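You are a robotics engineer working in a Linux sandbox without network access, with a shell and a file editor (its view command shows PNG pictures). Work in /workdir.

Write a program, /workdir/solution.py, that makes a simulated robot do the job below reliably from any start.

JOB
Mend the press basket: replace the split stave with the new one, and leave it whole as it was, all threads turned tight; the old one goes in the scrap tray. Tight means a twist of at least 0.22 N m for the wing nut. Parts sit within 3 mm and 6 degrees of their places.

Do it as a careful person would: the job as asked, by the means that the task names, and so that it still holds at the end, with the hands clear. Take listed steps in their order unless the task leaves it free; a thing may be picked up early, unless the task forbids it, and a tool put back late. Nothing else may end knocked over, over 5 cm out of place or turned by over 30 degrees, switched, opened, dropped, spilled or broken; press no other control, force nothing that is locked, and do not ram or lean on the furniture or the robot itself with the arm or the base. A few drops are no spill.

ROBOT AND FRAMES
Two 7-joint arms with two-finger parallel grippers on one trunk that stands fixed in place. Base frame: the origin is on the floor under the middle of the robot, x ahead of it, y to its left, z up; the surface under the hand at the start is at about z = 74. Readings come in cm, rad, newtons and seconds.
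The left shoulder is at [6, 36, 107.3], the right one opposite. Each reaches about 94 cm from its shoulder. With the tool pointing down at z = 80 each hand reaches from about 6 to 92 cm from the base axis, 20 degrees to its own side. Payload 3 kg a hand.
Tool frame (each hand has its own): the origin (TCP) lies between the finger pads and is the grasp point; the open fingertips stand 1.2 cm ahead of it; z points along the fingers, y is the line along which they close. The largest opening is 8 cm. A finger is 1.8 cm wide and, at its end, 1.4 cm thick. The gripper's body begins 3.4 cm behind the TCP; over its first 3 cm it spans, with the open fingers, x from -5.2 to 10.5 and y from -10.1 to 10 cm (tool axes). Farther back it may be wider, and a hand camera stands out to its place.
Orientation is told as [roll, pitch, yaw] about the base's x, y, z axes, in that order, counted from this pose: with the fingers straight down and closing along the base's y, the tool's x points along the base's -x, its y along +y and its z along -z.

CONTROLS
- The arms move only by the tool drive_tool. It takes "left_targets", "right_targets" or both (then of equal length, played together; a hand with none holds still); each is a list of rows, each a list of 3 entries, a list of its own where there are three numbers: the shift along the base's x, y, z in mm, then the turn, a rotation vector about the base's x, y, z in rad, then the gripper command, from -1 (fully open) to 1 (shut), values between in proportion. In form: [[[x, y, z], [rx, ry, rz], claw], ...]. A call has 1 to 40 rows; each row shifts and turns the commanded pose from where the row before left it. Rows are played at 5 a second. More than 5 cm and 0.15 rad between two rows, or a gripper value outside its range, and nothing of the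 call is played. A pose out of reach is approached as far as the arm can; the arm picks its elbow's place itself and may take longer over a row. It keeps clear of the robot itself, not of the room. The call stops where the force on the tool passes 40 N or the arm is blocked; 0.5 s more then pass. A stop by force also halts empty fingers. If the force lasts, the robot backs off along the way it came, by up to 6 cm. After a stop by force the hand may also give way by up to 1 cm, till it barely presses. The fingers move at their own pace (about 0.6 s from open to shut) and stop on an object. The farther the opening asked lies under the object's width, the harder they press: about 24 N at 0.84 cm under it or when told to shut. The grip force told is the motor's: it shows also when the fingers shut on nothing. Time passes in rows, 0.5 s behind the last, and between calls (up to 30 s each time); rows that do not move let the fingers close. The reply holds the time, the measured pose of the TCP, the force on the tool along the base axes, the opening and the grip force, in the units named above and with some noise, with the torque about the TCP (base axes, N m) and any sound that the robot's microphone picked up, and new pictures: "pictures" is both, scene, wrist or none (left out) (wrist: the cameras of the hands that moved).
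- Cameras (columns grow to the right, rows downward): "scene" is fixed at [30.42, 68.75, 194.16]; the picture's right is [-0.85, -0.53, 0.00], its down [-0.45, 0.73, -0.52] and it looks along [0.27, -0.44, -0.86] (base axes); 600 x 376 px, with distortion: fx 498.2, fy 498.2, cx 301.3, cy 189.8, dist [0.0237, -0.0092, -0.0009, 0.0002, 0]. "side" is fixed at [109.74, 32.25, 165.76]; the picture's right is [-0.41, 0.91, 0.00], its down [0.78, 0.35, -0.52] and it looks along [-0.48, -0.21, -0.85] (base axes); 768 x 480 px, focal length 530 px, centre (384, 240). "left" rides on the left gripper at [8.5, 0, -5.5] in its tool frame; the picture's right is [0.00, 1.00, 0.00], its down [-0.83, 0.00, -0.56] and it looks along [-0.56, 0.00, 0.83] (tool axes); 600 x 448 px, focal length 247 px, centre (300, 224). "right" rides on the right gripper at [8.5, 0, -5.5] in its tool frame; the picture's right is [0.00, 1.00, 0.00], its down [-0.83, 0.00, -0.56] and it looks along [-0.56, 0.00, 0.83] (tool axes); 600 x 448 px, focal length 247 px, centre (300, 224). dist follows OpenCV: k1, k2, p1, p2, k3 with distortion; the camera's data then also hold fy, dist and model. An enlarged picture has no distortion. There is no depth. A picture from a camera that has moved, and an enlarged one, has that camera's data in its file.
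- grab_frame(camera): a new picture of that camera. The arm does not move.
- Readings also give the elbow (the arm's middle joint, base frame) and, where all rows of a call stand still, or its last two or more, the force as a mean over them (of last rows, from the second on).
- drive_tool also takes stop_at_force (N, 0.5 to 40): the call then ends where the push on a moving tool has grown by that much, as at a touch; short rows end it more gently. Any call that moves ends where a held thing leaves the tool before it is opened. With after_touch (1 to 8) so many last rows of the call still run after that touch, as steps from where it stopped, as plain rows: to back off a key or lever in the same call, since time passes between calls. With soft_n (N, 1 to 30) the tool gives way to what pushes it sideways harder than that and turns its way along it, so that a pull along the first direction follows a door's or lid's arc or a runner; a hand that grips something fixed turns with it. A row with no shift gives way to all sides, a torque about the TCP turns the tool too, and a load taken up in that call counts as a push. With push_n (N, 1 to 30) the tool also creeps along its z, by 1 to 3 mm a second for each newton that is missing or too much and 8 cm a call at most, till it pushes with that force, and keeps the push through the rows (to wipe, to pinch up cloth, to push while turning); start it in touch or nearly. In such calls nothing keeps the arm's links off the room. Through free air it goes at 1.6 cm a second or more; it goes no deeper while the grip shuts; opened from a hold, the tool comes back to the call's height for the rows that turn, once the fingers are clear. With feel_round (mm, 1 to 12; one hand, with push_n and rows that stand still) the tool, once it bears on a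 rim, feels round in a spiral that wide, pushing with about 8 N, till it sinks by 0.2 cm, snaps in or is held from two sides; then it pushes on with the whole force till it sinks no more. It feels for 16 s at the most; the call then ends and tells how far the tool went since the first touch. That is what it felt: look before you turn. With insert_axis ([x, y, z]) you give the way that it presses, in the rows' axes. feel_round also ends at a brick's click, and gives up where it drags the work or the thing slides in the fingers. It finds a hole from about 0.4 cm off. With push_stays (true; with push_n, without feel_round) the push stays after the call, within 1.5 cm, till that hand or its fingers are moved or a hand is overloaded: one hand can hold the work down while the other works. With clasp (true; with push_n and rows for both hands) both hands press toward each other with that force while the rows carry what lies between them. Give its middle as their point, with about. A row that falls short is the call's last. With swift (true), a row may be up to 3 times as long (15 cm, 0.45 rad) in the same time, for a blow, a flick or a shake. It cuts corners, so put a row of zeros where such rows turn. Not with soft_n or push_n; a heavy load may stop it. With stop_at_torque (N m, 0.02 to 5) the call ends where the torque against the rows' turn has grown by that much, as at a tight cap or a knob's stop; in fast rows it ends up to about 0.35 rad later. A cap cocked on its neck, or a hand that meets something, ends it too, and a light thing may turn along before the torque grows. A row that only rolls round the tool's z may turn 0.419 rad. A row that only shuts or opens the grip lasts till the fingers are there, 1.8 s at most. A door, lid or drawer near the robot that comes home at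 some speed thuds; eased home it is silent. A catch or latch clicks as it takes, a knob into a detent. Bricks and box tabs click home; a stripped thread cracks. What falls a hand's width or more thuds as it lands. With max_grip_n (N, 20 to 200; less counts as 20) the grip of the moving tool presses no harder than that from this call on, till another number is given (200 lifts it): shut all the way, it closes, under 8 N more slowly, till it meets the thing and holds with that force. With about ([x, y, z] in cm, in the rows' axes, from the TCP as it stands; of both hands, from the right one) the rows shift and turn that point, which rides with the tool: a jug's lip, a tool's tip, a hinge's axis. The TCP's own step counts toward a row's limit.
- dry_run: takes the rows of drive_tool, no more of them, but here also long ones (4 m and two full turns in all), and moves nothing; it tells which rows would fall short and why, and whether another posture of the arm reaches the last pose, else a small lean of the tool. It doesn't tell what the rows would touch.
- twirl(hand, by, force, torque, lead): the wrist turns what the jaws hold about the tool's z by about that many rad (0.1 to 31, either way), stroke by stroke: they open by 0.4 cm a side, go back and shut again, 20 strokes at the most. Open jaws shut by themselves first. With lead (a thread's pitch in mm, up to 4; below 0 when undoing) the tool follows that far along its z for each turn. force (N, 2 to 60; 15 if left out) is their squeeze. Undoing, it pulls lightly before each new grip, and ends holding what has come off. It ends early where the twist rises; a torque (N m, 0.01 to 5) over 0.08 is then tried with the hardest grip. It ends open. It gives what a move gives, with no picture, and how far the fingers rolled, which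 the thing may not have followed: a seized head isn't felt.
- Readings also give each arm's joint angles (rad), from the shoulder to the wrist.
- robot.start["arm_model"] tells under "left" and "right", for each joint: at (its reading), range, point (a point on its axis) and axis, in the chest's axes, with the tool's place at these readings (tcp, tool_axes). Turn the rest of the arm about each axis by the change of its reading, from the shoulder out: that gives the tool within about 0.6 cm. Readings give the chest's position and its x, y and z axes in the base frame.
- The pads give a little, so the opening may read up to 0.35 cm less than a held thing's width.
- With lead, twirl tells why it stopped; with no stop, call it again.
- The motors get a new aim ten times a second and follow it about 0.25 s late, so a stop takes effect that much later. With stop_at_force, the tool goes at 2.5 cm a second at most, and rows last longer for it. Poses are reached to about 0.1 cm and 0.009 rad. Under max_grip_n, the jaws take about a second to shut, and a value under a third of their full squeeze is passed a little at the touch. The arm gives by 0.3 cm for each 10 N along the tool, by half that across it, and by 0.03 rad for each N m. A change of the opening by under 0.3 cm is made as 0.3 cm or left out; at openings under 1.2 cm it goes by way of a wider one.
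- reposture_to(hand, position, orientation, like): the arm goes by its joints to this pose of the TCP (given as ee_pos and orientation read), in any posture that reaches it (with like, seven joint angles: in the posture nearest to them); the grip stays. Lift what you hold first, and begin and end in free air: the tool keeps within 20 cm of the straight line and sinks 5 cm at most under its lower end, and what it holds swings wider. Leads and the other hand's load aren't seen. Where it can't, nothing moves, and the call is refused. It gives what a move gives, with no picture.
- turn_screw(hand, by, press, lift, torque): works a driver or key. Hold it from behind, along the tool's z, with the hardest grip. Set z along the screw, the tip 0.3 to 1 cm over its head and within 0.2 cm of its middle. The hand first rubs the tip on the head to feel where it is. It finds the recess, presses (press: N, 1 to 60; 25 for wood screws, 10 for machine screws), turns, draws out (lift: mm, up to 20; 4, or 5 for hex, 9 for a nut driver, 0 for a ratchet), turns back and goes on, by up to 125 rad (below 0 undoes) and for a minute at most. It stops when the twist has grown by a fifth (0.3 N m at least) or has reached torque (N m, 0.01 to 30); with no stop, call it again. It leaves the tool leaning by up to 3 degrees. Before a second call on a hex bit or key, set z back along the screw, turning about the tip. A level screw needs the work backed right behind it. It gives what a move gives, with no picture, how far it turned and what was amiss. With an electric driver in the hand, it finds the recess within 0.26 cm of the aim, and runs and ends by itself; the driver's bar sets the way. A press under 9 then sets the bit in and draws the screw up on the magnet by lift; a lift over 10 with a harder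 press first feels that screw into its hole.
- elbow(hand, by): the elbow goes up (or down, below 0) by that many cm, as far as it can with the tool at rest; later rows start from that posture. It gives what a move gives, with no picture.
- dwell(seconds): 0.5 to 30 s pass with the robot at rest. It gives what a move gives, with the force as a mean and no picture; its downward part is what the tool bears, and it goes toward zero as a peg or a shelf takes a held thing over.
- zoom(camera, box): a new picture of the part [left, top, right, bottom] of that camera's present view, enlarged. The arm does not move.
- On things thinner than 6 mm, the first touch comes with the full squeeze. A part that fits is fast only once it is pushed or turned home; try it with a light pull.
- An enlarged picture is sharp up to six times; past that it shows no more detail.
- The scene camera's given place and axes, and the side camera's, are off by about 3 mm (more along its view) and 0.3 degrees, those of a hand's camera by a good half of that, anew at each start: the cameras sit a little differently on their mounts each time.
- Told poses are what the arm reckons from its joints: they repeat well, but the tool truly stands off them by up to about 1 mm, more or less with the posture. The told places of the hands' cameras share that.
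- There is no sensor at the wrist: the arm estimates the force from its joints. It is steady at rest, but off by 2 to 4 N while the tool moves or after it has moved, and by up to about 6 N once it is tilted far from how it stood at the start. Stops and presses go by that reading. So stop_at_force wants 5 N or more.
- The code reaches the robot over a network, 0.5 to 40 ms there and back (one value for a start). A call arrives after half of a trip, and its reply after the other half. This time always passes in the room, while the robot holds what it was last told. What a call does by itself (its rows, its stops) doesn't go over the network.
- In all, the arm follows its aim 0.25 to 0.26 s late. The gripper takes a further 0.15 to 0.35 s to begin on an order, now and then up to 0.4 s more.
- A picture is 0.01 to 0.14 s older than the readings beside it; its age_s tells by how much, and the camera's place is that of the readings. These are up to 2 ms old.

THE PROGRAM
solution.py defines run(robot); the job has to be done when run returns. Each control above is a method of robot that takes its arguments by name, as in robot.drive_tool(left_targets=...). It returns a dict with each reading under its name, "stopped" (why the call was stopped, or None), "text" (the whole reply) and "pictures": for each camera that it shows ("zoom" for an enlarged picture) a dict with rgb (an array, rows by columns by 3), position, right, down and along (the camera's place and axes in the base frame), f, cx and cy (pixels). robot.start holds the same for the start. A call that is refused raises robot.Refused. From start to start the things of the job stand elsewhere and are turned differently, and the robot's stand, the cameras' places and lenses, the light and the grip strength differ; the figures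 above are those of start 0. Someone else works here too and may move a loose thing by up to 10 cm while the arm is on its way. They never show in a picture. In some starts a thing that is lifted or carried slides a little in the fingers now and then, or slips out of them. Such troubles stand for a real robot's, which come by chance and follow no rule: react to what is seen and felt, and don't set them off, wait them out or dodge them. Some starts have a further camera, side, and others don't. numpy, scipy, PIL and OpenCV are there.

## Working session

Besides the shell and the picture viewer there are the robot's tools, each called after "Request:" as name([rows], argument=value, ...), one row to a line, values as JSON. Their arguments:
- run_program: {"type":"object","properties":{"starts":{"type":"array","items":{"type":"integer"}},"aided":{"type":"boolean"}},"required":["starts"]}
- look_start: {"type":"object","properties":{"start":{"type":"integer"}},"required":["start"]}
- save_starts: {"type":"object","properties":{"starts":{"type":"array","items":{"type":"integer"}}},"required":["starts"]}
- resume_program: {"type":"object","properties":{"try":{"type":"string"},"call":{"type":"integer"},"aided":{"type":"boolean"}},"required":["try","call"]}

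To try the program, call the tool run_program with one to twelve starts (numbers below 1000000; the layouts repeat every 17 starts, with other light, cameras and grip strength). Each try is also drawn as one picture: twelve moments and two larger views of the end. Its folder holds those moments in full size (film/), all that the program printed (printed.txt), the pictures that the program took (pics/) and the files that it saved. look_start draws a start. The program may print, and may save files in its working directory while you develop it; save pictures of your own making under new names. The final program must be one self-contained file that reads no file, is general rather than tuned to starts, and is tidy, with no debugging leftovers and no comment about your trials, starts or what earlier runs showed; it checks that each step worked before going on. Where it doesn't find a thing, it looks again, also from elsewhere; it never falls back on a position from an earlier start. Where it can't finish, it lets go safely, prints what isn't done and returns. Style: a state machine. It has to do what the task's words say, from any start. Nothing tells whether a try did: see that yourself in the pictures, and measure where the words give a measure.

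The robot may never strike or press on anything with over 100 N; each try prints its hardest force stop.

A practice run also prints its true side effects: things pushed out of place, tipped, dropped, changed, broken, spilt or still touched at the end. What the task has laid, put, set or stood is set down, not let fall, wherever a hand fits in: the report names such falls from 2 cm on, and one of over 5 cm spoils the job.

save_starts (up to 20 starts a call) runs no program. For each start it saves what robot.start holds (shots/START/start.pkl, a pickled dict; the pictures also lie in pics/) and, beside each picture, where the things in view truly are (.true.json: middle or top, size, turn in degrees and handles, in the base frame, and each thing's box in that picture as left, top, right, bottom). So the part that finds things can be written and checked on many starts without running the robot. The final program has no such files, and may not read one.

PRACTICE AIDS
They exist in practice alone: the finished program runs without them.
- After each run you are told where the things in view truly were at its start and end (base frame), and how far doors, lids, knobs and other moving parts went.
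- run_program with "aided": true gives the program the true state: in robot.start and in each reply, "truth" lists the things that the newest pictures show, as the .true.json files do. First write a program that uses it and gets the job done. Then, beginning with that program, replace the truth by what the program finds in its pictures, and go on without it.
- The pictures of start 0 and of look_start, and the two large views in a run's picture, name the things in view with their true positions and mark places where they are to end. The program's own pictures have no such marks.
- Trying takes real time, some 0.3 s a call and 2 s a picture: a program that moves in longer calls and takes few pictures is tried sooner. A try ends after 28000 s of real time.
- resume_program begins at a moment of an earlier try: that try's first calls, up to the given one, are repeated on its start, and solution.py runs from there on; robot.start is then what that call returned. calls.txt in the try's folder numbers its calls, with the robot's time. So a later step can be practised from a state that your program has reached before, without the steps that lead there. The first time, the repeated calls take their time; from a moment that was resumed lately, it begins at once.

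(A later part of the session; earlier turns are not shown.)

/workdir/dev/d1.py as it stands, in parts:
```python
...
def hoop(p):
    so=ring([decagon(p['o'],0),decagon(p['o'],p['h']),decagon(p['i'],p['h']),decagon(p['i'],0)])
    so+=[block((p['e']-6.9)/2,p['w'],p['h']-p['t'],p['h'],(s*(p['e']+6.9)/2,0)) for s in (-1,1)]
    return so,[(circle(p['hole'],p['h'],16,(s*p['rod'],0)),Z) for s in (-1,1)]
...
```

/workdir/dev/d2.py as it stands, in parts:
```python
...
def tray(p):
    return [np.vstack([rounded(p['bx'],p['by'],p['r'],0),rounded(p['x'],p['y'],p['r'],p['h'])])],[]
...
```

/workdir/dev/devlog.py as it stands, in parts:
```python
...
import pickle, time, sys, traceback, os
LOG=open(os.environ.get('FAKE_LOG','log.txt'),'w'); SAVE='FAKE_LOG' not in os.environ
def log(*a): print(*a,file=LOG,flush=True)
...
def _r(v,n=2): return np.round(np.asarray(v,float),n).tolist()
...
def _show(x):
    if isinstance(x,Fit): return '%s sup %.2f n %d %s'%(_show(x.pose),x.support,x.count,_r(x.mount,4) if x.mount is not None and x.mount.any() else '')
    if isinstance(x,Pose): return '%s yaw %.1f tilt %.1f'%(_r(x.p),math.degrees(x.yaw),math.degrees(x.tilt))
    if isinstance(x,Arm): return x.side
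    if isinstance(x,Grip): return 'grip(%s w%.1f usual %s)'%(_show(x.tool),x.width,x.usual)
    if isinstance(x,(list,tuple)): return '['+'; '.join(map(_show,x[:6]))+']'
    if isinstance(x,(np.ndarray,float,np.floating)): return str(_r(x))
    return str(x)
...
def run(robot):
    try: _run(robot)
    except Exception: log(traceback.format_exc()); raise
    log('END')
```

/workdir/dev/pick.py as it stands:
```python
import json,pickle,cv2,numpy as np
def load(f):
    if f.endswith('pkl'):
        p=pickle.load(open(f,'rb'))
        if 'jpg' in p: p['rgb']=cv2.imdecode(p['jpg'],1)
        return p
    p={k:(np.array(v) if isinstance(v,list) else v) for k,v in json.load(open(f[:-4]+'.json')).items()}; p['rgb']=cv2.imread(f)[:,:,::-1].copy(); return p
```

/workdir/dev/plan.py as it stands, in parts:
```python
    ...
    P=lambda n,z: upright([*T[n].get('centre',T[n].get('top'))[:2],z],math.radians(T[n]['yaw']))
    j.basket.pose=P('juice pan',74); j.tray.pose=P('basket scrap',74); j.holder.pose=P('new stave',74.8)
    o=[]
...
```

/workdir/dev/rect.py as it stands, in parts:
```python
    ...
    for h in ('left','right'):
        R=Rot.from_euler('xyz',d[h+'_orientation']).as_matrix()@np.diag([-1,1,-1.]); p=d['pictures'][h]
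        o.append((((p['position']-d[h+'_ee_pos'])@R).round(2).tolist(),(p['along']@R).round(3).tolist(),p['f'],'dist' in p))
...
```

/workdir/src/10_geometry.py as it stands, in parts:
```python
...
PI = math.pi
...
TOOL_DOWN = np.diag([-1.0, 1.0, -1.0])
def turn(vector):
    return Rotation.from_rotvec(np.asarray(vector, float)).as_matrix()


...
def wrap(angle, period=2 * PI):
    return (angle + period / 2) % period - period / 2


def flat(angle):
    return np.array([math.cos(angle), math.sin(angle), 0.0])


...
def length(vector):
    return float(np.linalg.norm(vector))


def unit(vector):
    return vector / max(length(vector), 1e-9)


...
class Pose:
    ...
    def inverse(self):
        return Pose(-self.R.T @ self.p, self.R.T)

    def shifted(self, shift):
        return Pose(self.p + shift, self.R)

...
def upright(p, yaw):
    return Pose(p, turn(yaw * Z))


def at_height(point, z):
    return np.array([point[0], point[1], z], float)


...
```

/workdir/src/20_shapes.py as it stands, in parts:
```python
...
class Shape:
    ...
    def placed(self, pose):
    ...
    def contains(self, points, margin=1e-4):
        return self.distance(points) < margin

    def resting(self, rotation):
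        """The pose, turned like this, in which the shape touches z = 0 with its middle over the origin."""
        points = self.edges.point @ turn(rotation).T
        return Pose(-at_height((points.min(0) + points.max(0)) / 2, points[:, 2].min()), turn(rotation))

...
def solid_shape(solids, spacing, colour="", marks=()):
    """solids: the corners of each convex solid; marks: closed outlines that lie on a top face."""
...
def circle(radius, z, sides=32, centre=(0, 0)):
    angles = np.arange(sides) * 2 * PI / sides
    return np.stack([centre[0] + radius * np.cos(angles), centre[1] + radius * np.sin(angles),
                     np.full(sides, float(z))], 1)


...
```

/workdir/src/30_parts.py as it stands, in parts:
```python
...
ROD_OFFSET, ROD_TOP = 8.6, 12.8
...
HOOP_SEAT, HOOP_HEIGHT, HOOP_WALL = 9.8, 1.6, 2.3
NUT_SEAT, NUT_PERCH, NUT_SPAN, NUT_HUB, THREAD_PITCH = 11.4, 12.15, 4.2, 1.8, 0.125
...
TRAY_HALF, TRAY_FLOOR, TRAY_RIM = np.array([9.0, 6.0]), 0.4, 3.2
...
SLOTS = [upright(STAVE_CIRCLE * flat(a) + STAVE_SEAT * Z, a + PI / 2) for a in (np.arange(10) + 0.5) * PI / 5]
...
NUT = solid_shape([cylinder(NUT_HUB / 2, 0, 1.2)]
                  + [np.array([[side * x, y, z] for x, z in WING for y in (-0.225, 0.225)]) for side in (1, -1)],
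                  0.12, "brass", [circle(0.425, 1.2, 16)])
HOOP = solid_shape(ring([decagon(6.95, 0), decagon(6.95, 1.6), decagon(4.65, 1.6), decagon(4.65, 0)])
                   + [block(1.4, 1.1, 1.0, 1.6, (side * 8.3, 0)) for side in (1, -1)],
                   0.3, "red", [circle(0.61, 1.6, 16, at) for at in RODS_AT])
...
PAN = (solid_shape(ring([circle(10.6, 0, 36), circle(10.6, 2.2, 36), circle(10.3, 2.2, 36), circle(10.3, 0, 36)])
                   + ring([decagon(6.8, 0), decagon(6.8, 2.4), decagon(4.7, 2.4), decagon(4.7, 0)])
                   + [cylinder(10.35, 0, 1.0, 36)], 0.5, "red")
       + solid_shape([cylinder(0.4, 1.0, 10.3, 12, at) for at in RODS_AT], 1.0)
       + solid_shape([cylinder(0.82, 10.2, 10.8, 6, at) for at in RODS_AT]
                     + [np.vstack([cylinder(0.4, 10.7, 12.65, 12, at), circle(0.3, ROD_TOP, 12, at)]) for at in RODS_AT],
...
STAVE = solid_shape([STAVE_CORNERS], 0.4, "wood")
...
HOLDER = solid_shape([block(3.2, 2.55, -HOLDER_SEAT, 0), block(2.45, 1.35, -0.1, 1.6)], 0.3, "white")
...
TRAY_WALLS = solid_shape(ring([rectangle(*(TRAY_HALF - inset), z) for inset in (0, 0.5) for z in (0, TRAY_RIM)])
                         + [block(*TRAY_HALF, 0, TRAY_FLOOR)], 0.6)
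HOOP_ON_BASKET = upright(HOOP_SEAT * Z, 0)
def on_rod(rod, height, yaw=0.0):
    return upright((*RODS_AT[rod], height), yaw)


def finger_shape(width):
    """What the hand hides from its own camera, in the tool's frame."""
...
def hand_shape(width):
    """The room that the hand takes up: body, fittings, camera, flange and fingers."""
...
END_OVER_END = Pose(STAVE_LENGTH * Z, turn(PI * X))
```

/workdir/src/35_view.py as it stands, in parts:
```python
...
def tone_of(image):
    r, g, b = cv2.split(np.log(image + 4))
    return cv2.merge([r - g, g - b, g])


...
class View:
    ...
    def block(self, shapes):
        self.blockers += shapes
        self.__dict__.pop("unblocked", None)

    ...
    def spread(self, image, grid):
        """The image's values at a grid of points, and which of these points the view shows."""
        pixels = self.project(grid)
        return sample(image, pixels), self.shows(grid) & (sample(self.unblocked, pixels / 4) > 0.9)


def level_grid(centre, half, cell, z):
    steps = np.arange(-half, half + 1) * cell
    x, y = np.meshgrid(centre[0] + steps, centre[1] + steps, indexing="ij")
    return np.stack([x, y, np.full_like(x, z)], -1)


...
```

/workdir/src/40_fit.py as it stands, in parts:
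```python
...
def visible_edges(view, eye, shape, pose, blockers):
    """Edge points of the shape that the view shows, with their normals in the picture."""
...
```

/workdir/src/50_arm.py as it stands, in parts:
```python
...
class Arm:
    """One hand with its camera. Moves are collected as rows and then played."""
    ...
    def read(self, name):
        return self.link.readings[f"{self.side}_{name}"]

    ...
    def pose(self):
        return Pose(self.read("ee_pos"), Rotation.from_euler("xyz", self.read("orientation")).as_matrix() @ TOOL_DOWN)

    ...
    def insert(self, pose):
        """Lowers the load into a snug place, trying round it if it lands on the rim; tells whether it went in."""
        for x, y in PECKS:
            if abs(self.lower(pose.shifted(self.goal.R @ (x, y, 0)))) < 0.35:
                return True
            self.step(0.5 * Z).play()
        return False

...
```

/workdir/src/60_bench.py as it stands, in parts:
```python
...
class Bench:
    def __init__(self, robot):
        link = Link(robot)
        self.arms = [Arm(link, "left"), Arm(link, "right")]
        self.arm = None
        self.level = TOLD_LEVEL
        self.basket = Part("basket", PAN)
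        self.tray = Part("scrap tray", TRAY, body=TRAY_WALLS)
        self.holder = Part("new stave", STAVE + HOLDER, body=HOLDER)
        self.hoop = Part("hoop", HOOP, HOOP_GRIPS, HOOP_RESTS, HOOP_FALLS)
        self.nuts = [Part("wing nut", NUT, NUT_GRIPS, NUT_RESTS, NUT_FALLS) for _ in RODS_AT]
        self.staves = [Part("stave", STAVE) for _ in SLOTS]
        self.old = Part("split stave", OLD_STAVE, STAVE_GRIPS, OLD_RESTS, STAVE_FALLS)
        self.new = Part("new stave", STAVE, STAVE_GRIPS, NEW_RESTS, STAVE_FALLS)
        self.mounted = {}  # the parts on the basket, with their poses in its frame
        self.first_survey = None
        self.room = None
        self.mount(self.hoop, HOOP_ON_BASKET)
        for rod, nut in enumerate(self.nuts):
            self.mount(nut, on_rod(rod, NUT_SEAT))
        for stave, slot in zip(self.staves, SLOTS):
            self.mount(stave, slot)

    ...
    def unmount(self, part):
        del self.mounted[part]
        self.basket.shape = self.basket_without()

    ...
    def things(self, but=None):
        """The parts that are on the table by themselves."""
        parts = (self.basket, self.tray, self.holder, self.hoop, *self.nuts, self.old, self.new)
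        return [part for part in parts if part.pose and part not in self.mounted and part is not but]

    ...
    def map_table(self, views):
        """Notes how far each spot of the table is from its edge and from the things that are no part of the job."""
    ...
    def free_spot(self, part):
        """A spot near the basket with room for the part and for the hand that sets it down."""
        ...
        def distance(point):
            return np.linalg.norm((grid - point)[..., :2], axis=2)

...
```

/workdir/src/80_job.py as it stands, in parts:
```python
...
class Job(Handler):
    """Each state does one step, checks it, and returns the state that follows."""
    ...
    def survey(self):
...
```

View /workdir/dev/t.png

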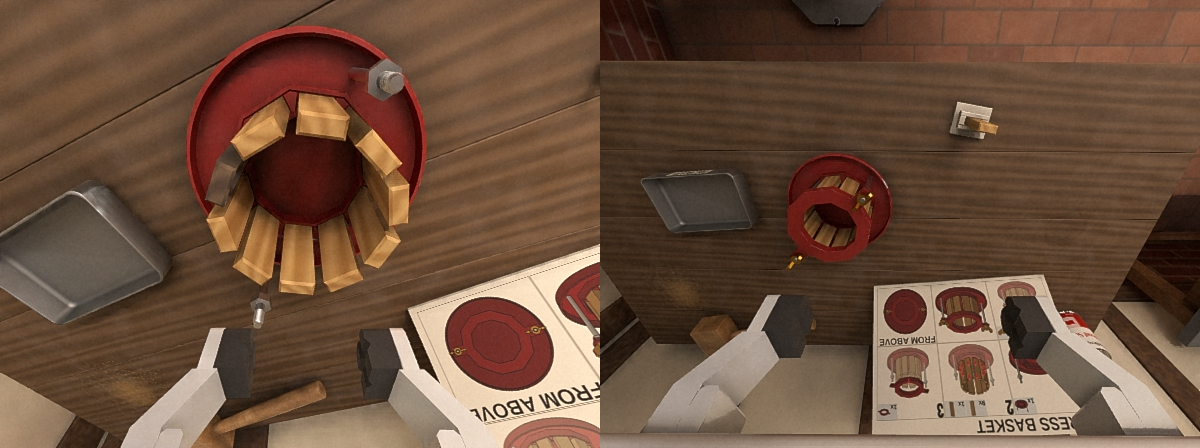

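```bash
cd /workdir && cat > dev/fake.py <<'E'
"""Rough offline stand-in for the robot: kinematics-free tool, toy contacts, flat-shaded renderer. Logic tests only."""
import sys,os,glob,pickle,json,time
LAY,SEED=int(sys.argv[1]),int(sys.argv[2]); OPT=dict(a.split('=') for a in sys.argv[3:])
os.environ['FAKE_LOG']=f'/tmp/fake_{LAY}_{SEED}.log'; os.environ['OMP_NUM_THREADS']=os.environ['OPENBLAS_NUM_THREADS']='1'
for f in sorted(glob.glob('/workdir/src/[0-9]*.py'))+['/workdir/dev/devlog.py']: exec(compile(open(f).read(),f,'exec'))
cv2.setNumThreads(1)
from scipy.spatial import HalfspaceIntersection
from scipy.optimize import linprog
rng=np.random.default_rng(SEED)
_V={}
def verts(pl):
    k=pl.tobytes()
    if k not in _V:
        c=linprog([0,0,0,-1],A_ub=np.column_stack([pl[:,:3],np.ones(len(pl))]),b_ub=-pl[:,3],bounds=[(None,None)]*4).x[:3]
        _V[k]=HalfspaceIntersection(pl,c).intersections
    return _V[k]
RGB=dict(table=(95,68,48),red=(115,26,28),brass=(190,135,35),wood=(190,135,70),old=(112,88,66),grey=(105,98,92),white=(210,195,170),dark=(45,42,40),steel=(150,140,135))
class Ob:
    def __init__(s,name,planes,col,pose,pts=None): s.name,s.planes,s.col,s.pose,s.pts=name,planes,col,pose,pts; s.rod=None; s.shape=Shape(planes)
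def pts_of(sh): return sh.edges.point
class Fake:
    class Refused(Exception): pass
    def __init__(s):
        st=s.start=pickle.load(open(f'/workdir/shots/{LAY}/start.pkl','rb')); s.t=0
        T={t['name']:t for f in glob.glob(f'/workdir/shots/{LAY}/pics/*.true.json') for t in json.load(open(f))['things']}
        P=lambda n,z: upright([*T[n].get('centre',T[n].get('top'))[:2],z],math.radians(T[n]['yaw']))
        B=s.B=P('juice pan',74)
        s.near=max(25,min(B.p[0]-20,P('new stave',0).p[0]-12,P('basket scrap',0).p[0]-14))
        s.table=Ob('table',solid_shape([block(35,65,70,74,(s.near+35,5))],20).planes,'table',Pose())
        s.pan=Ob('pan',PAN.planes[:47],'red',B); s.rods=Ob('rods',PAN.planes[47:],'steel',B)
        s.tray=Ob('tray',TRAY_WALLS.planes,'grey',P('basket scrap',74)); s.holder=Ob('holder',HOLDER.planes,'white',P('new stave',74.8))
        s.card=Ob('card',solid_shape([block(7,15,0,8)],20).planes,'white',upright(B.p+(30,10,0),0))
        s.hoop=Ob('hoop',HOOP.planes,'red',B*HOOP_ON_BASKET,pts_of(HOOP))
        s.nuts=[Ob('nut%d'%i,NUT.planes,'brass',B*on_rod(i,NUT_SEAT),pts_of(NUT)) for i in (0,1)]
        for i,n in enumerate(s.nuts): n.rod,n.th=i,0.
        s.k=int(np.argmin([length((B*sl).p[:2]-P('split stave',0).p[:2]) for sl in SLOTS]))
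        s.staves=[Ob('old' if i==s.k else 'stave',STAVE.planes,'old' if i==s.k else 'wood',B*sl,pts_of(STAVE)) for i,sl in enumerate(SLOTS)]
        s.old=s.staves[s.k]; s.new=Ob('new',STAVE.planes,'wood',s.holder.pose,pts_of(STAVE))
        s.obs=[s.table,s.pan,s.rods,s.tray,s.holder,s.card,s.hoop,*s.nuts,*s.staves,s.new]
        s.h={}
        for h in('left','right'):
            p=Pose(st[h+'_ee_pos'],Rotation.from_euler('xyz',st[h+'_orientation']).as_matrix()@TOOL_DOWN)
            s.h[h]=type('H',(),dict(cmd=p,pose=p,w=8.,held=None,hold=None,tq=0.,carry=0))()
        s.slips=[x.split(':') for x in OPT.get('slip','').split(',') if x]   # name:nth carry:rest
        s.moves=[x for x in OPT.get('move','').split(',') if x]; s.carries=Counter(); s.bumps=set()
    def reply(s,stopped=None):
        r=dict(time_s=round(s.t,1),stopped=stopped,text='',pictures={})
        for h,H in s.h.items():
            r.update({h+'_ee_pos':_r(H.pose.p),h+'_orientation':_r(Rotation.from_matrix(H.pose.R@TOOL_DOWN).as_euler('xyz'),3),h+'_force':[0,0,0],h+'_torque':[0,0,round(H.tq,2)],h+'_grip_width':round(H.w,2),h+'_joint angles':[0]*7})
        return r
    def depth(s,pts,o): return -o.shape.distance(o.pose.inverse()(pts)).min()
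    def blocked(s,H,pose):
        o=H.held; fing=pose(np.vstack([block(.9,.7,-.7,1.2,(0,sd*(H.w/2+.75))) for sd in(1,-1)]))
        for q in s.obs:
            if q is not o and (q is s.table or length(q.pose.p-pose.p)<25) and s.depth(fing,q)>.1: return 'fingers on '+q.name
        if not o: return None
        P=pose*H.hold; L=s.B.inverse()*P; pts=P(o.pts); skip=[o]
        if o in s.nuts:
            for i in(0,1):
                if length((L.p-on_rod(i,0).p)[:2])<.12 and L.tilt<.15:
                    skip.append(s.rods)
                    if L.p[2]<NUT_PERCH-.03 and o.rod is None: return 'perch'
                elif length((L.p-on_rod(i,0).p)[:2])<1.2 and L.p[2]<ROD_TOP-.15 and L.p[2]>10: return 'rod tip'
        elif o is s.hoop:
            if length(L.p[:2])<.2 and abs(wrap(L.yaw,PI))<.03:
                skip+=[s.rods,*s.staves,s.new]
                if L.p[2]<HOOP_SEAT-.02: return 'seat'
        else:
            for fr,q in((s.B*SLOTS[s.k],s.pan),(s.holder.pose,s.holder)):
                M=fr.inverse()*P
                if length(M.p[:2])<.2 and abs(wrap(M.yaw,PI))<.1:
                    skip.append(q)
                    if M.p[2]<-.02: return 'pocket'
        for q in s.obs:
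            if q not in skip and (q is s.table or length(q.pose.p-P.p)<25) and s.depth(pts,q)>.03: return o.name+' on '+q.name
    def settle(s,o,how=None):
        P=o.pose; L=s.B.inverse()*P; sh={s.hoop:HOOP,**{n:NUT for n in s.nuts}}.get(o,STAVE)
        if how is None:
            if o.rod is not None: return
            if o in s.nuts:
                for i in(0,1):
                    if length((L.p-on_rod(i,0).p)[:2])<.15 and abs(L.p[2]-NUT_PERCH)<.2:
                        o.rod=i; th=(NUT_PERCH-NUT_SEAT)/THREAD_PITCH*2*PI; o.th=th+wrap(L.yaw-th); s.place_nut(o); return
            if o is s.hoop and length(L.p[:2])<.3 and L.p[2]>9: o.pose=s.B*upright(HOOP_SEAT*Z,round(L.yaw/PI)*PI); return
            if sh is STAVE:
                for fr in (s.B*SLOTS[s.k],s.holder.pose):
                    if length((fr.inverse()*P).p[:2])<.3 and P.tilt<.2: o.pose=fr; return
                    if length((fr.inverse()*P*END_OVER_END).p[:2])<.3 and P.tilt>3: o.pose=fr; return
            fall=P(o.pts)[:,2].min()-74
            if fall>.7: print('LET FALL',o.name,round(fall,1))
        c=P(o.pts).mean(0)
        if how is not None:
            rot={'up':0*X,'x':PI/2*X,'y':PI/2*Y,'down':PI*X}[how]
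            for _ in range(200):
                o.pose=upright(at_height(c+rng.normal(0,2+_*.1,3),74),rng.uniform(0,7))*sh.resting(rot)
                if s.depth(o.pose(o.pts),s.table)>-.1 and o.pose.p[0]>s.near+6 and all(s.depth(o.pose(o.pts),q)<-.3 for q in s.obs if q not in(o,s.table)) and length((o.pose.p-s.B.p)[:2])>11.5: break
            return
        up=P.R[2]; 
        if sh is HOOP: k=2
        elif sh is NUT: k=2 if abs(up[2])>.8 else 1
        else: k=2 if abs(up[2])>.99 else int(abs(up[1])>abs(up[0]))
        a=P.R[:,k]*np.sign(up[k]); ax=np.cross(a,Z); R=turn(unit(ax)*math.asin(min(1,length(ax))))@P.R
        if sh is STAVE and k!=2:
            lo=P(o.pts); c=lo[lo[:,2]<lo[:,2].min()+.3].mean(0)+(4.7*unit(at_height(P.R[:,2],0))*np.sign(up[2]) if abs(up[2])>.1 else 0)
        q=Pose(R=R)(o.pts); intray=np.all(abs(s.tray.pose.inverse()(c)[:2])<TRAY_HALF)
        o.pose=Pose(at_height(c-q.mean(0),74+.4*intray-q[:,2].min()),R)
    def place_nut(s,o): o.pose=s.B*on_rod(o.rod,NUT_SEAT+THREAD_PITCH*o.th/2/PI,o.th)
    def grip(s,H,claw):
        want=4*(1-claw)
        if H.held:
            if want>H.w+.1: o,H.held=H.held,None; H.tq=0; s.settle(o)
            else: return
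        if want>=H.w: H.w=want; return
        g=np.stack(np.meshgrid(np.linspace(-.8,.8,5),np.arange(-H.w/2,H.w/2,.05),np.linspace(-.6,1.1,6),indexing='ij'),-1).reshape(-1,3)
        for o in s.obs:
            if o.pts is None or length(o.pose.p-H.pose.p)>14: continue
            y=g[o.shape.contains(o.pose.inverse()(H.pose(g))),1]
            if len(y):
                H.w=y.max()-y.min(); H.held=o
                if o.rod is None: o.pose=o.pose.shifted(-H.pose.R[:,1]*(y.max()+y.min())/2)
                H.hold=H.pose.inverse()*o.pose; H.carry=0; H.counted=False; s.t+=.6; return
        H.w=want
    def drive_tool(s,left_targets=None,right_targets=None,stop_at_force=None,stop_at_torque=None,**k):
        h='left' if left_targets else 'right'; H=s.h[h]; rows=left_targets or right_targets; assert 1<=len(rows)<=40
        for sh,ro,c in rows:
            roll=length(np.cross(ro,H.cmd.R[:,2]))<1e-3 and length(sh)<1e-6
            if length(sh)>50 or length(ro)>(.419 if roll else .15) or abs(c)>1: raise s.Refused('row too long %s %s'%(sh,ro))
        s.t+=.5; tq0=H.tq
        for i,(sh,ro,c) in enumerate(rows):
            s.t+=max(.2,length(sh)/25 if stop_at_force else 0); s.grip(H,c); sh=np.array(sh)/10; ro=np.array(ro)
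            n=max(1,math.ceil(length(sh)/(.08 if stop_at_force else .6)))
            for _ in range(n):
                if not(sh.any() or ro.any()): break
                H.cmd=Pose(H.cmd.p+sh/n,turn(ro/n)@H.cmd.R); o=H.held; why=None
                if o and o.rod is not None:
                    o.th+=ro[2]/n; top=(NUT_PERCH-NUT_SEAT)/THREAD_PITCH*2*PI
                    if o.th>top+PI: o.th-=2*PI
                    s.place_nut(o); H.tq=.1-1.29*o.th if o.th<0 else 0
                    H.pose=Pose(at_height(H.cmd.p,o.pose.p[2]-(H.hold.p@H.cmd.R.T)[2]),H.cmd.R)
                    if o.th>top-PI and H.cmd.p[2]>H.pose.p[2]+.05: o.rod=None; H.pose=H.cmd
                    why='thread'
                    if stop_at_torque and ro[2]<0 and H.tq-tq0>stop_at_torque: return s.reply('stopped: the torque')
                else:
                    why=s.blocked(H,H.cmd)
                    if why and o is s.old and not stop_at_force and why=='old on tray':
                        for _ in range(60):
                            sg=np.sign(H.hold.R[0,2] if abs(H.hold.R[0,2])>.02 else 1)*0+1
                            c2=[Pose(R=turn(d*.02*Y))*H.hold for d in(1,-1)]; H.hold=max(c2,key=lambda q:(H.cmd*q)(o.pts)[:,2].min())
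                            why=s.blocked(H,H.cmd)
                            if not why: break
                    if not why: H.pose=H.cmd
                    if o: o.pose=H.pose*H.hold
                F=30*length(H.cmd.p-H.pose.p)
                if F>(stop_at_force or 40):
                    if not stop_at_force or why.startswith('fingers'): print('CONTACT',why,round(s.t))
                    H.cmd=H.pose; return s.reply('stopped: the force (%s)'%why)
            if i%2==0:
                pts=H.pose(hand_shape(round(H.w)*1.).edges.point); pts=pts[H.pose.inverse()(pts)[:,2]<-.8]
                for q in s.obs:
                    if q is not H.held and (q is s.table or length(q.pose.p-H.pose.p)<35) and s.depth(pts,q)>.25 and (q.name,int(s.t/10)) not in s.bumps:
                        s.bumps.add((q.name,int(s.t/10))); print('BUMP hand on',q.name,round(s.t),_r(H.pose.p),round(s.depth(pts,q),1))
            o=H.held
            if o and o.rod is None and length(sh[:2])>1:
                H.carry+=length(sh[:2])
                if H.carry>9 and not H.counted:
                    H.counted=True; s.carries[o.name]+=1
                    for nm,nth,how in s.slips:
                        if nm==o.name and int(nth)==s.carries[nm]:
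                            H.held=None; H.w=0; s.settle(o,how); log('FAKE slip',o.name,_show(o.pose)); return s.reply('stopped: the held thing left the tool')
            for nm in list(s.moves):
                q=next(q for q in s.obs if q.name==nm)
                if q is not H.held and q.pose.p[2]<74.3 and not H.held and length(sh[:2])>1 and length((q.pose.p-H.pose.p)[:2])<6 and sh@(q.pose.p-H.pose.p)>0:
                    s.moves.remove(nm)
                    if q is s.tray: q.pose=q.pose.shifted((3,-6,0))
                    else: q.pose=q.pose.shifted(7*flat(rng.uniform(0,7))); s.settle(q,'up')
                    log('FAKE moved',nm,_show(q.pose))
        return s.reply()
    def zoom(s,camera,box): return s.grab_frame(camera,box)
    def grab_frame(s,camera,box=(0,0,600,448)):
        H=s.h[camera]; eye=H.pose*Arm.CAMERA; eye=Pose(eye.p,Rotation.from_matrix(eye.R).as_matrix()); k=600/(box[2]-box[0]); f=247*k; c=(np.array([300,224])-box[:2])*k
        W,Hh=600,448; u,v=np.meshgrid(np.arange(W,dtype='f4')+.5,np.arange(Hh,dtype='f4')+.5)
        rays=np.dstack([(u-c[0])/f,(v-c[1])/f,np.ones_like(u)]).astype('f4'); zb=np.full((Hh,W),1e4,'f4'); im=np.zeros((Hh,W,3),'f4')+(60,30,22)
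        fs=finger_shape(max(H.w-.1,0)).planes
        for o in s.obs+[Ob('hand',[p+[0,0,0,.08] for p in fs[1:]],'dark',H.pose)]:
            M=eye.inverse()*o.pose
            for pl in o.planes:
                V=M(verts(pl))
                if V[:,2].max()<1: continue
                if V[:,2].min()>1:
                    px=c+f*V[:,:2]/V[:,2:]; a=np.clip(px.min(0).astype(int),0,(W,Hh)); b=np.clip(px.max(0).astype(int)+1,0,(W,Hh))
                else: a,b=np.array([0,0]),np.array([W,Hh])
                if (b<=a).any(): continue
                n=(pl[:,:3]@M.R.T).astype('f4'); d=(pl[:,3]-n@M.p).astype('f4'); sl=np.s_[a[1]:b[1],a[0]:b[0]]
                rate=rays[sl]@n.T; t=-d/np.where(abs(rate)<1e-7,1e-7,rate); en=np.where(rate<0,t,-1e9); j=en.argmax(-1); t0=en.max(-1)
                hit=(t0<np.where(rate>=0,t,1e9).min(-1))&(t0>.5)&(t0<zb[sl])
                sh=.62+.38*(n@eye.R.T)@unit(np.array([-.35,.25,1]))
                zb[sl][hit]=t0[hit]; im[sl][hit]=sh[j[hit],None]*np.array(RGB[o.col])
        im=cv2.GaussianBlur(im,(0,0),.6)+rng.normal(0,1.5,im.shape)
        return dict(text='',stopped=None,pictures={camera:dict(rgb=np.clip(im,0,255).astype('u1'),position=eye.p,right=eye.R[:,0],down=eye.R[:,1],along=eye.R[:,2],f=f,cx=c[0],cy=c[1])})
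    def verdict(s):
        ok=[n.rod is not None and n.th<-.1 for n in s.nuts]+[length(s.hoop.pose.p-(s.B*HOOP_ON_BASKET).p)<.3,length(s.new.pose.p-(s.B*SLOTS[s.k]).p)<.3,np.all(abs(s.tray.pose.inverse()(s.old.pose(s.old.pts))[:,:2])<TRAY_HALF)]
        return 'OK' if all(ok) else 'FAIL %s'%ok
if __name__=='__main__':
    r=Fake(); t0=time.time(); run(r); print('RESULT',LAY,SEED,OPT,r.verdict(),'sim %.0f real %.0f'%(r.t,time.time()-t0))
E
timeout 560 python dev/fake.py 2 0; cut -c1-170 /tmp/fake_2_0.log | grep -v '^#' | head -100
```

```text
CONTACT old on table 261
scrap_stave: the right arm was stopped: the force (old on table)
CONTACT old on table 275
scrap_stave: the right arm was stopped: the force (old on table)
CONTACT old on table 308
scrap_stave: the right arm was stopped: the force (old on table)
CONTACT old on table 323
scrap_stave: the right arm was stopped: the force (old on table)
CONTACT old on table 355
scrap_stave: the right arm was stopped: the force (old on table)
CONTACT old on table 370
scrap_stave: the right arm was stopped: the force (old on table)
CONTACT old on table 403
scrap_stave: the right arm was stopped: the force (old on table)
CONTACT old on table 418
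scrap_stave: the right arm was stopped: the force (old on table)
Not done: the split stave is not in the scrap tray; the new stave is not in the basket; the hoop is not on the basket; not both wing nuts are tight
RESULT 2 0 {} FAIL [False, False, False, False, np.False_] sim 433 real 27
== survey
      fit_standing pick_out [65.0, 11.4, 74.01] yaw 132.1 tilt 0.0 sup 0.77 n 3155  2.7s
      fit_standing pick_out [64.16, -16.27, 74.1] yaw 93.9 tilt 0.0 sup 0.96 n 434  0.3s
      fit_standing pick_out [48.88, 36.09, 74.87] yaw 80.5 tilt 0.0 sup 0.86 n 208  0.5s
== unscrew
== calibrate
      fit_shape sight [65.0, 11.4, 74.0] yaw 132.0 tilt 0.0 sup 0.85 n 1231  0.1s
      fit_shape sight [65.0, 11.4, 74.0] yaw 132.0 tilt 0.0 sup 0.85 n 1231  0.0s
      fit_shape calibrate [65.0, 11.4, 74.0] yaw 132.0 tilt 0.0 sup 0.85 n 3711 [-0.0018, -0.0003, 0.0032, -0.0001, 0.0001, 0.0] 0.2s
      fit_shape sight [65.0, 11.4, 74.0] yaw 132.0 tilt 0.0 sup 0.82 n 1391  0.1s
      fit_shape sight [65.0, 11.4, 74.0] yaw 132.0 tilt 0.0 sup 0.82 n 1391  0.1s
      best_fit measure_on_basket [59.24, 17.8, 85.41] yaw 132.0 tilt 0.0 sup 0.89 n 153  0.1s
      fit_shape sight [65.0, 11.4, 74.0] yaw 132.0 tilt 0.0 sup 0.82 n 1292  0.1s
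      fit_shape sight [65.0, 11.4, 74.0] yaw 132.0 tilt 0.0 sup 0.82 n 1293  0.1s
      best_fit measure_on_basket [59.24, 17.79, 85.44] yaw -130.6 tilt 0.0 sup 0.87 n 200  0.1s
      -> nut_comes_off False  0.0s
      -> nut_comes_off False  0.0s
      -> nut_comes_off True  0.1s
== park_nut
== park
      -> free_spot [71.0, 36.0, 74.0]  0.0s
      -> choose_place [71.0, 36.0, 74.0] yaw 135.0 tilt 0.0  0.1s
      fit_about refit [70.98, 36.0, 78.0] yaw 135.1 tilt 0.2 sup 0.84 n 175  0.0s
      -> check_hold True ([0.01, 0.01, 1.7], [0.002, -0.003, -1.573]) 0.9s
      -> lower -0.01  0.1s
== unscrew
      fit_shape sight [65.0, 11.4, 74.0] yaw 132.0 tilt 0.0 sup 0.83 n 729  0.0s
      fit_shape sight [65.0, 11.4, 74.0] yaw 132.0 tilt 0.0 sup 0.83 n 728  0.0s
      best_fit measure_on_basket [70.75, 5.02, 85.41] yaw 132.0 tilt 0.0 sup 0.89 n 154  0.1s
      fit_shape sight [65.0, 11.4, 73.99] yaw 132.0 tilt 0.0 sup 0.87 n 726  0.0s
      fit_shape sight [65.0, 11.4, 73.99] yaw 132.0 tilt 0.0 sup 0.87 n 726  0.0s
      best_fit measure_on_basket [70.75, 5.01, 85.44] yaw -130.6 tilt 0.0 sup 0.87 n 202  0.1s
      -> nut_comes_off False  0.0s
      -> nut_comes_off False  0.0s
      -> nut_comes_off True  0.1s
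== park_nut
== park
      -> free_spot [47.0, -7.0, 74.0]  0.0s
      -> choose_place [47.0, -7.0, 74.0] yaw 90.0 tilt 0.0  0.0s
      fit_about refit [47.0, -7.0, 78.0] yaw 90.1 tilt 0.2 sup 0.86 n 176  0.0s
      -> check_hold True ([0.0, -0.0, 1.7], [0.002, -0.003, -1.572]) 0.1s
      -> lower -0.01  0.1s
== lift_hoop
      -> choose_grip [left; grip([-0.0, 5.8, 1.45] yaw -0.0 tilt 180.0 w2.3 usual True)]  0.1s
      fit_shape sight [65.0, 11.4, 74.0] yaw 132.0 tilt 0.0 sup 0.85 n 908  0.0s
      fit_shape sight [65.0, 11.4, 74.0] yaw 132.0 tilt 0.0 sup 0.85 n 908  0.0s
      best_fit measure_on_basket [65.0, 11.4, 83.8] yaw 132.0 tilt 0.0 sup 0.89 n 405  0.0s
== park_hoop
== park
      -> free_spot [66.0, 53.0, 74.0]  0.0s
      -> choose_place [66.0, 53.0, 74.0] yaw 165.0 tilt 0.0  0.0s
      fit_about refit [65.99, 52.97, 78.0] yaw 164.9 tilt 0.0 sup 0.98 n 253  0.0s
      -> check_hold True ([0.01, 5.78, 1.46], [-0.0, 0.001, 3.141]) 0.2s
      -> lower -0.02  0.0s
== find_split_stave
      fit_shape sight [65.0, 11.4, 74.02] yaw 132.0 tilt 0.0 sup 0.78 n 1288  0.0s
      fit_shape sight [65.0, 11.4, 74.02] yaw 132.0 tilt 0.0 sup 0.78 n 1288  0.0s
== pull_stave
== calibrate
      fit_shape sight [65.0, 11.4, 74.02] yaw 132.0 tilt 0.0 sup 0.83 n 1358  0.0s
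      fit_shape sight [65.0, 11.4, 74.02] yaw 132.0 tilt 0.0 sup 0.83 n 1358  0.0s
      fit_shape calibrate [65.0, 11.4, 74.02] yaw 132.0 tilt 0.0 sup 0.82 n 3975 [0.001, -0.0172, -0.0081, -0.0009, 0.0, 0.0] 0.1s
      fit_shape sight [65.0, 11.39, 74.01] yaw 132.0 tilt 0.0 sup 0.86 n 1230  0.0s
      fit_shape sight [65.0, 11.39, 74.01] yaw 132.0 tilt 0.0 sup 0.86 n 1230  0.0s
      best_fit measure_on_basket [60.69, 7.51, 75.01] yaw -48.1 tilt 0.0 sup 0.92 n 61  0.0s
      -> measure_stave [0.92; 0.01]  0.0s
== scrap_stave
      fit_shape sight [64.19, -16.3, 74.04] yaw 94.0 tilt 0.0 sup 0.89 n 193  0.0s
      fit_shape sight [64.19, -16.3, 74.03] yaw 94.0 tilt 0.0 sup 0.89 n 193  0.0s
      fit_about refit [61.33, -17.22, 86.13] yaw -161.0 tilt 0.2 sup 0.90 n 76  0.0s
      -> check_hold True ([-0.01, 0.01, 8.89], [-0.007, 0.0, 3.137]) 0.1s
!! scrap_stave the right arm was stopped: the force (old on table)
== recover
== scrap_stave
      fit_shape sight [64.19, -16.3, 74.04] yaw 94.0 tilt 0.0 sup 0.89 n 193  0.0s
      fit_shape sight [64.19, -16.3, 74.04] yaw 94.0 tilt 0.0 sup 0.89 n 193  0.0s
      fit_about refit [60.02, -17.7, 86.25] yaw -161.1 tilt 8.8 sup 0.82 n 77  0.0s
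      -> check_hold True ([1.41, 0.01, 8.77], [0.241, 0.001, 3.129]) 0.1s
!! scrap_stave the right arm was stopped: the force (old on table)
== recover
== park
      -> free_spot [77.0, -34.0, 74.02]  0.0s
      -> choose_place [77.0, -34.0, 74.02] yaw 150.0 tilt 0.0  0.0s
      fit_about refit [75.54, -33.16, 78.08] yaw 149.8 tilt 9.4 sup 0.80 n 63  0.0s
      -> check_hold True ([3.07, 0.01, 8.45], [0.496, 0.001, 3.101]) 0.6s
      -> lower -0.01  0.0s
== scrap_stave
== pick_up split stave
      -> choose_grip [right; grip([0.0, 0.0, 8.9] yaw -0.0 tilt 180.0 w1.2 usual True)]  0.3s
      fit_shape still_there [76.94, -33.97, 74.01] yaw 150.1 tilt 0.0 sup 0.68 n 87  0.0s
      fit_shape still_there [76.94, -33.97, 74.01] yaw 150.1 tilt 0.0 sup 0.68 n 87  0.0s
      -> still_there True  0.9s
      fit_about refit [76.95, -33.94, 78.62] yaw 150.0 tilt 0.1 sup 0.69 n 76  0.0s
      fit_about refit [76.95, -33.94, 78.62] yaw 150.0 tilt 0.1 sup 0.69 n 76  0.0s
      fit_about refit [76.98, -33.96, 78.62] yaw 150.1 tilt 0.3 sup 0.67 n 76  0.0s
      fit_about refit [76.42, -33.64, 78.64] yaw 149.9 tilt 5.0 sup 0.50 n 75  0.0s
      fit_about refit [77.07, -34.0, 78.4] yaw 150.1 tilt 1.5 sup 0.51 n 76  0.0s
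      fit_about refit [77.59, -34.31, 78.68] yaw 150.1 tilt 6.1 sup 0.50 n 78  0.0s
      fit_about refit [76.91, -33.91, 78.53] yaw 150.0 tilt 0.8 sup 0.51 n 75  0.0s
      fit_about refit [76.96, -33.95, 78.61] yaw 150.0 tilt 0.1 sup 0.69 n 76  0.0s
```

```bash
cd /workdir && sed -i "s/and why=='old on tray':/and why in('old on tray','old on table'):/" dev/fake.py && time (for l in $(seq 0 16); do echo $l; done | xargs -P2 -I{} sh -c 'python dev/fake.py {} 0 2>&1 | cut -c1-200 | tail -12')
```

```text
recover: there is no room on the table for the hoop
park_hoop: there is no room on the table for the hoop
recover: there is no room on the table for the hoop
park_hoop: there is no room on the table for the hoop
recover: there is no room on the table for the hoop
park_hoop: there is no room on the table for the hoop
recover: there is no room on the table for the hoop
park_hoop: there is no room on the table for the hoop
recover: there is no room on the table for the hoop
Not done: the split stave is not in the scrap tray; the new stave is not in the basket; the hoop is not on the basket; not both wing nuts are tight
park: there is no room on the table for the hoop
RESULT 0 0 {} FAIL [False, False, True, False, np.False_] sim 227 real 12
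RESULT 1 0 {} OK sim 558 real 30
RESULT 2 0 {} OK sim 546 real 28
recover: there is no room on the table for the hoop
park_hoop: there is no room on the table for the hoop
recover: there is no room on the table for the hoop
park_hoop: there is no room on the table for the hoop
recover: there is no room on the table for the hoop
park_hoop: there is no room on the table for the hoop
recover: there is no room on the table for the hoop
park_hoop: there is no room on the table for the hoop
recover: there is no room on the table for the hoop
Not done: the split stave is not in the scrap tray; the new stave is not in the basket; the hoop is not on the basket; not both wing nuts are tight
park: there is no room on the table for the hoop
RESULT 3 0 {} FAIL [False, False, True, False, np.False_] sim 226 real 13
recover: there is no room on the table for the hoop
park_hoop: there is no room on the table for the hoop
recover: there is no room on the table for the hoop
park_hoop: there is no room on the table for the hoop
recover: there is no room on the table for the hoop
park_hoop: there is no room on the table for the hoop
recover: there is no room on the table for the hoop
park_hoop: there is no room on the table for the hoop
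recover: there is no room on the table for the hoop
Not done: the split stave is not in the scrap tray; the new stave is not in the basket; the hoop is not on the basket; not both wing nuts are tight
park: there is no room on the table for the hoop
RESULT 4 0 {} FAIL [False, False, True, False, np.False_] sim 223 real 13
recover: there is no room on the table for the hoop
park_hoop: there is no room on the table for the hoop
recover: there is no room on the table for the hoop
park_hoop: there is no room on the table for the hoop
recover: there is no room on the table for the hoop
park_hoop: there is no room on the table for the hoop
recover: there is no room on the table for the hoop
park_hoop: there is no room on the table for the hoop
recover: there is no room on the table for the hoop
Not done: the split stave is not in the scrap tray; the new stave is not in the basket; the hoop is not on the basket; not both wing nuts are tight
park: there is no room on the table for the hoop
RESULT 6 0 {} FAIL [False, False, True, False, np.False_] sim 234 real 14
RESULT 5 0 {} OK sim 542 real 30
recover: there is no room on the table for the hoop
park_hoop: there is no room on the table for the hoop
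recover: there is no room on the table for the hoop
park_hoop: there is no room on the table for the hoop
recover: there is no room on the table for the hoop
park_hoop: there is no room on the table for the hoop
recover: there is no room on the table for the hoop
park_hoop: there is no room on the table for the hoop
recover: there is no room on the table for the hoop
Not done: the split stave is not in the scrap tray; the new stave is not in the basket; the hoop is not on the basket; not both wing nuts are tight
park: there is no room on the table for the hoop
RESULT 8 0 {} FAIL [False, False, True, False, np.False_] sim 220 real 12
RESULT 7 0 {} OK sim 522 real 30
recover: there is no room on the table for the hoop
park_hoop: there is no room on the table for the hoop
recover: there is no room on the table for the hoop
park_hoop: there is no room on the table for the hoop
recover: there is no room on the table for the hoop
park_hoop: there is no room on the table for the hoop
recover: there is no room on the table for the hoop
park_hoop: there is no room on the table for the hoop
recover: there is no room on the table for the hoop
Not done: the split stave is not in the scrap tray; the new stave is not in the basket; the hoop is not on the basket; not both wing nuts are tight
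park: there is no room on the table for the hoop
RESULT 10 0 {} FAIL [False, False, True, False, np.False_] sim 225 real 13
RESULT 9 0 {} OK sim 526 real 28
recover: there is no room on the table for the hoop
park_hoop: there is no room on the table for the hoop
recover: there is no room on the table for the hoop
park_hoop: there is no room on the table for the hoop
recover: there is no room on the table for the hoop
park_hoop: there is no room on the table for the hoop
recover: there is no room on the table for the hoop
park_hoop: there is no room on the table for the hoop
recover: there is no room on the table for the hoop
Not done: the split stave is not in the scrap tray; the new stave is not in the basket; the hoop is not on the basket; not both wing nuts are tight
park: there is no room on the table for the hoop
RESULT 12 0 {} FAIL [False, False, True, False, np.False_] sim 225 real 13
RESULT 11 0 {} OK sim 520 real 28
RESULT 13 0 {} OK sim 525 real 28
recover: there is no room on the table for the hoop
park_hoop: there is no room on the table for the hoop
recover: there is no room on the table for the hoop
park_hoop: there is no room on the table for the hoop
recover: there is no room on the table for the hoop
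park_hoop: there is no room on the table for the hoop
recover: there is no room on the table for the hoop
park_hoop: there is no room on the table for the hoop
recover: there is no room on the table for the hoop
Not done: the split stave is not in the scrap tray; the new stave is not in the basket; the hoop is not on the basket; not both wing nuts are tight
park: there is no room on the table for the hoop
RESULT 15 0 {} FAIL [False, False, True, False, np.False_] sim 231 real 15
RESULT 14 0 {} OK sim 534 real 33
recover: there is no room on the table for the hoop
park_hoop: there is no room on the table for the hoop
recover: there is no room on the table for the hoop
park_hoop: there is no room on the table for the hoop
recover: there is no room on the table for the hoop
park_hoop: there is no room on the table for the hoop
recover: there is no room on the table for the hoop
park_hoop: there is no room on the table for the hoop
recover: there is no room on the table for the hoop
Not done: the split stave is not in the scrap tray; the new stave is not in the basket; the hoop is not on the basket; not both wing nuts are tight
park: there is no room on the table for the hoop
RESULT 16 0 {} FAIL [False, False, True, False, np.False_] sim 235 real 15
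real	3m13.627s
user	5m56.388s
sys	0m10.228s
```

```bash
cd /workdir && cat > dev/lib.py <<'E'
import sys,glob,time,os,pickle,json; sys.path.insert(0,'/workdir/dev')
from pick import load
for f in sorted(glob.glob('/workdir/src/[0-9]*.py')): exec(compile(open(f).read(),f,'exec'))
def draw(view,shapes,eye=None,bl=()):
    im=np.clip(view.image,0,255).astype('u1')[:,:,::-1].copy()
    for shape in shapes:
        pt,px,n,o,c=visible_edges(view,eye or view.eye,shape,Pose(),list(bl)+view.blockers)
        for q,oo in zip(px,o): cv2.circle(im,(int((q[0]-.5)*16),int((q[1]-.5)*16)),14,(0,255,0) if oo else (255,255,0),-1,cv2.LINE_AA,4)
    return im
def tile(ims,n,out='/workdir/dev/t.png',sc=1):
    ims=[cv2.resize(i,None,fx=sc,fy=sc,interpolation=cv2.INTER_AREA if sc<1 else cv2.INTER_NEAREST) for i in ims]
    while len(ims)%n: ims.append(ims[0]*0)
    cv2.imwrite(out,np.vstack([np.hstack(ims[i:i+n]) for i in range(0,len(ims),n)]))
def mkview(p,tone=None,mount=None):
    bl=[finger_shape(p['width']).placed(Pose(p['tcp'],p['R']))]
    return View(p,p.get('mount',np.zeros(6)) if mount is None else mount,p.get('tone',np.zeros(3)) if tone is None else tone,bl)
def tabletone(v):
    t,s=v.spread(tone_of(v.image),level_grid((68,10),45,1,74)[33:58]); return np.median(t[s],0)
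def truth(p,n): return [t for t in p['truth'] if t['name']==n]
class Rb: pass
def job(s):
    r=Rb(); r.start=pickle.load(open(f'/workdir/shots/{s%17}/start.pkl','rb')); j=Job(r)
    T={t['name']:t for f in glob.glob(f'/workdir/shots/{s%17}/pics/*.true.json') for t in json.load(open(f))['things']}
    P=lambda n,z: upright([*T[n].get('centre',T[n].get('top'))[:2],z],math.radians(T[n]['yaw']))
    j.basket.pose=P('juice pan',74); j.tray.pose=P('basket scrap',74); j.new.pose=j.holder.pose=P('new stave',74.8); j.arm=j.arms[0]
    return j
E
cat > dev/room.py <<'E'
exec(open('/workdir/dev/lib.py').read())
ims=[]
for s in range(9):
    vs=[mkview(load(f)) for f in sorted(glob.glob(f'runs/008_start{s}/pic_*survey[LR].pkl'))]
    for v in vs: v.table_tone=tabletone(v)
    j=job(s); j.map_table(vs); g,e,c,ic=j.room
    im=np.zeros(e.shape+(3,),'u1'); im[e>0]=(90,90,90); im[ic>0]=(0,0,255); im=cv2.resize(im,None,fx=3,fy=3,interpolation=0)
    def C(p,r,col): q=(p[:2]-g[0,0,:2])*3; cv2.circle(im,(int(q[1]),int(q[0])),int(r*3),col,1)
    out=[]
    for part in (*j.nuts,j.hoop):
        try: p=j.free_spot(part); j.unmount(part); part.pose=upright(p,0); out.append(p[:2].tolist())
        except Trouble as t: out.append('none')
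    for t in j.things(): C(t.pose.p,t.radius,(0,255,0))
    C(j.arm.shoulder,72,(255,255,0)); C(j.arm.shoulder,32,(255,255,0))
    k=np.rint(j.basket.pose.p-g[0,0]).astype(int); print(s,out,'basket to edge',e[k[0],k[1]])
    ims.append(im[60:450][::-1,::-1])
tile(ims,3)
E
python dev/room.py
```

```text
0 [[60.0, 55.0], [61.0, 66.0], 'none'] basket to edge 22.0
1 [[38.0, 35.0], [45.0, -23.0], [50.0, 48.0]] basket to edge 21.0
2 [[68.0, 37.0], [62.0, 50.0], [55.0, 65.0]] basket to edge 27.0
3 [[56.0, -10.0], [54.0, 47.0], 'none'] basket to edge 24.0
4 [[63.0, 38.0], [62.0, -1.0], 'none'] basket to edge 27.294688127912362
5 [[70.0, 29.0], [62.0, 37.0], 'none'] basket to edge 29.0
6 [[64.0, 37.0], [61.0, 55.0], 'none'] basket to edge 32.14031735997639
7 [[66.0, 35.0], [60.0, 44.0], [55.0, 60.0]] basket to edge 24.0
8 [[58.0, -4.0], [62.0, 57.0], 'none'] basket to edge 24.0
```

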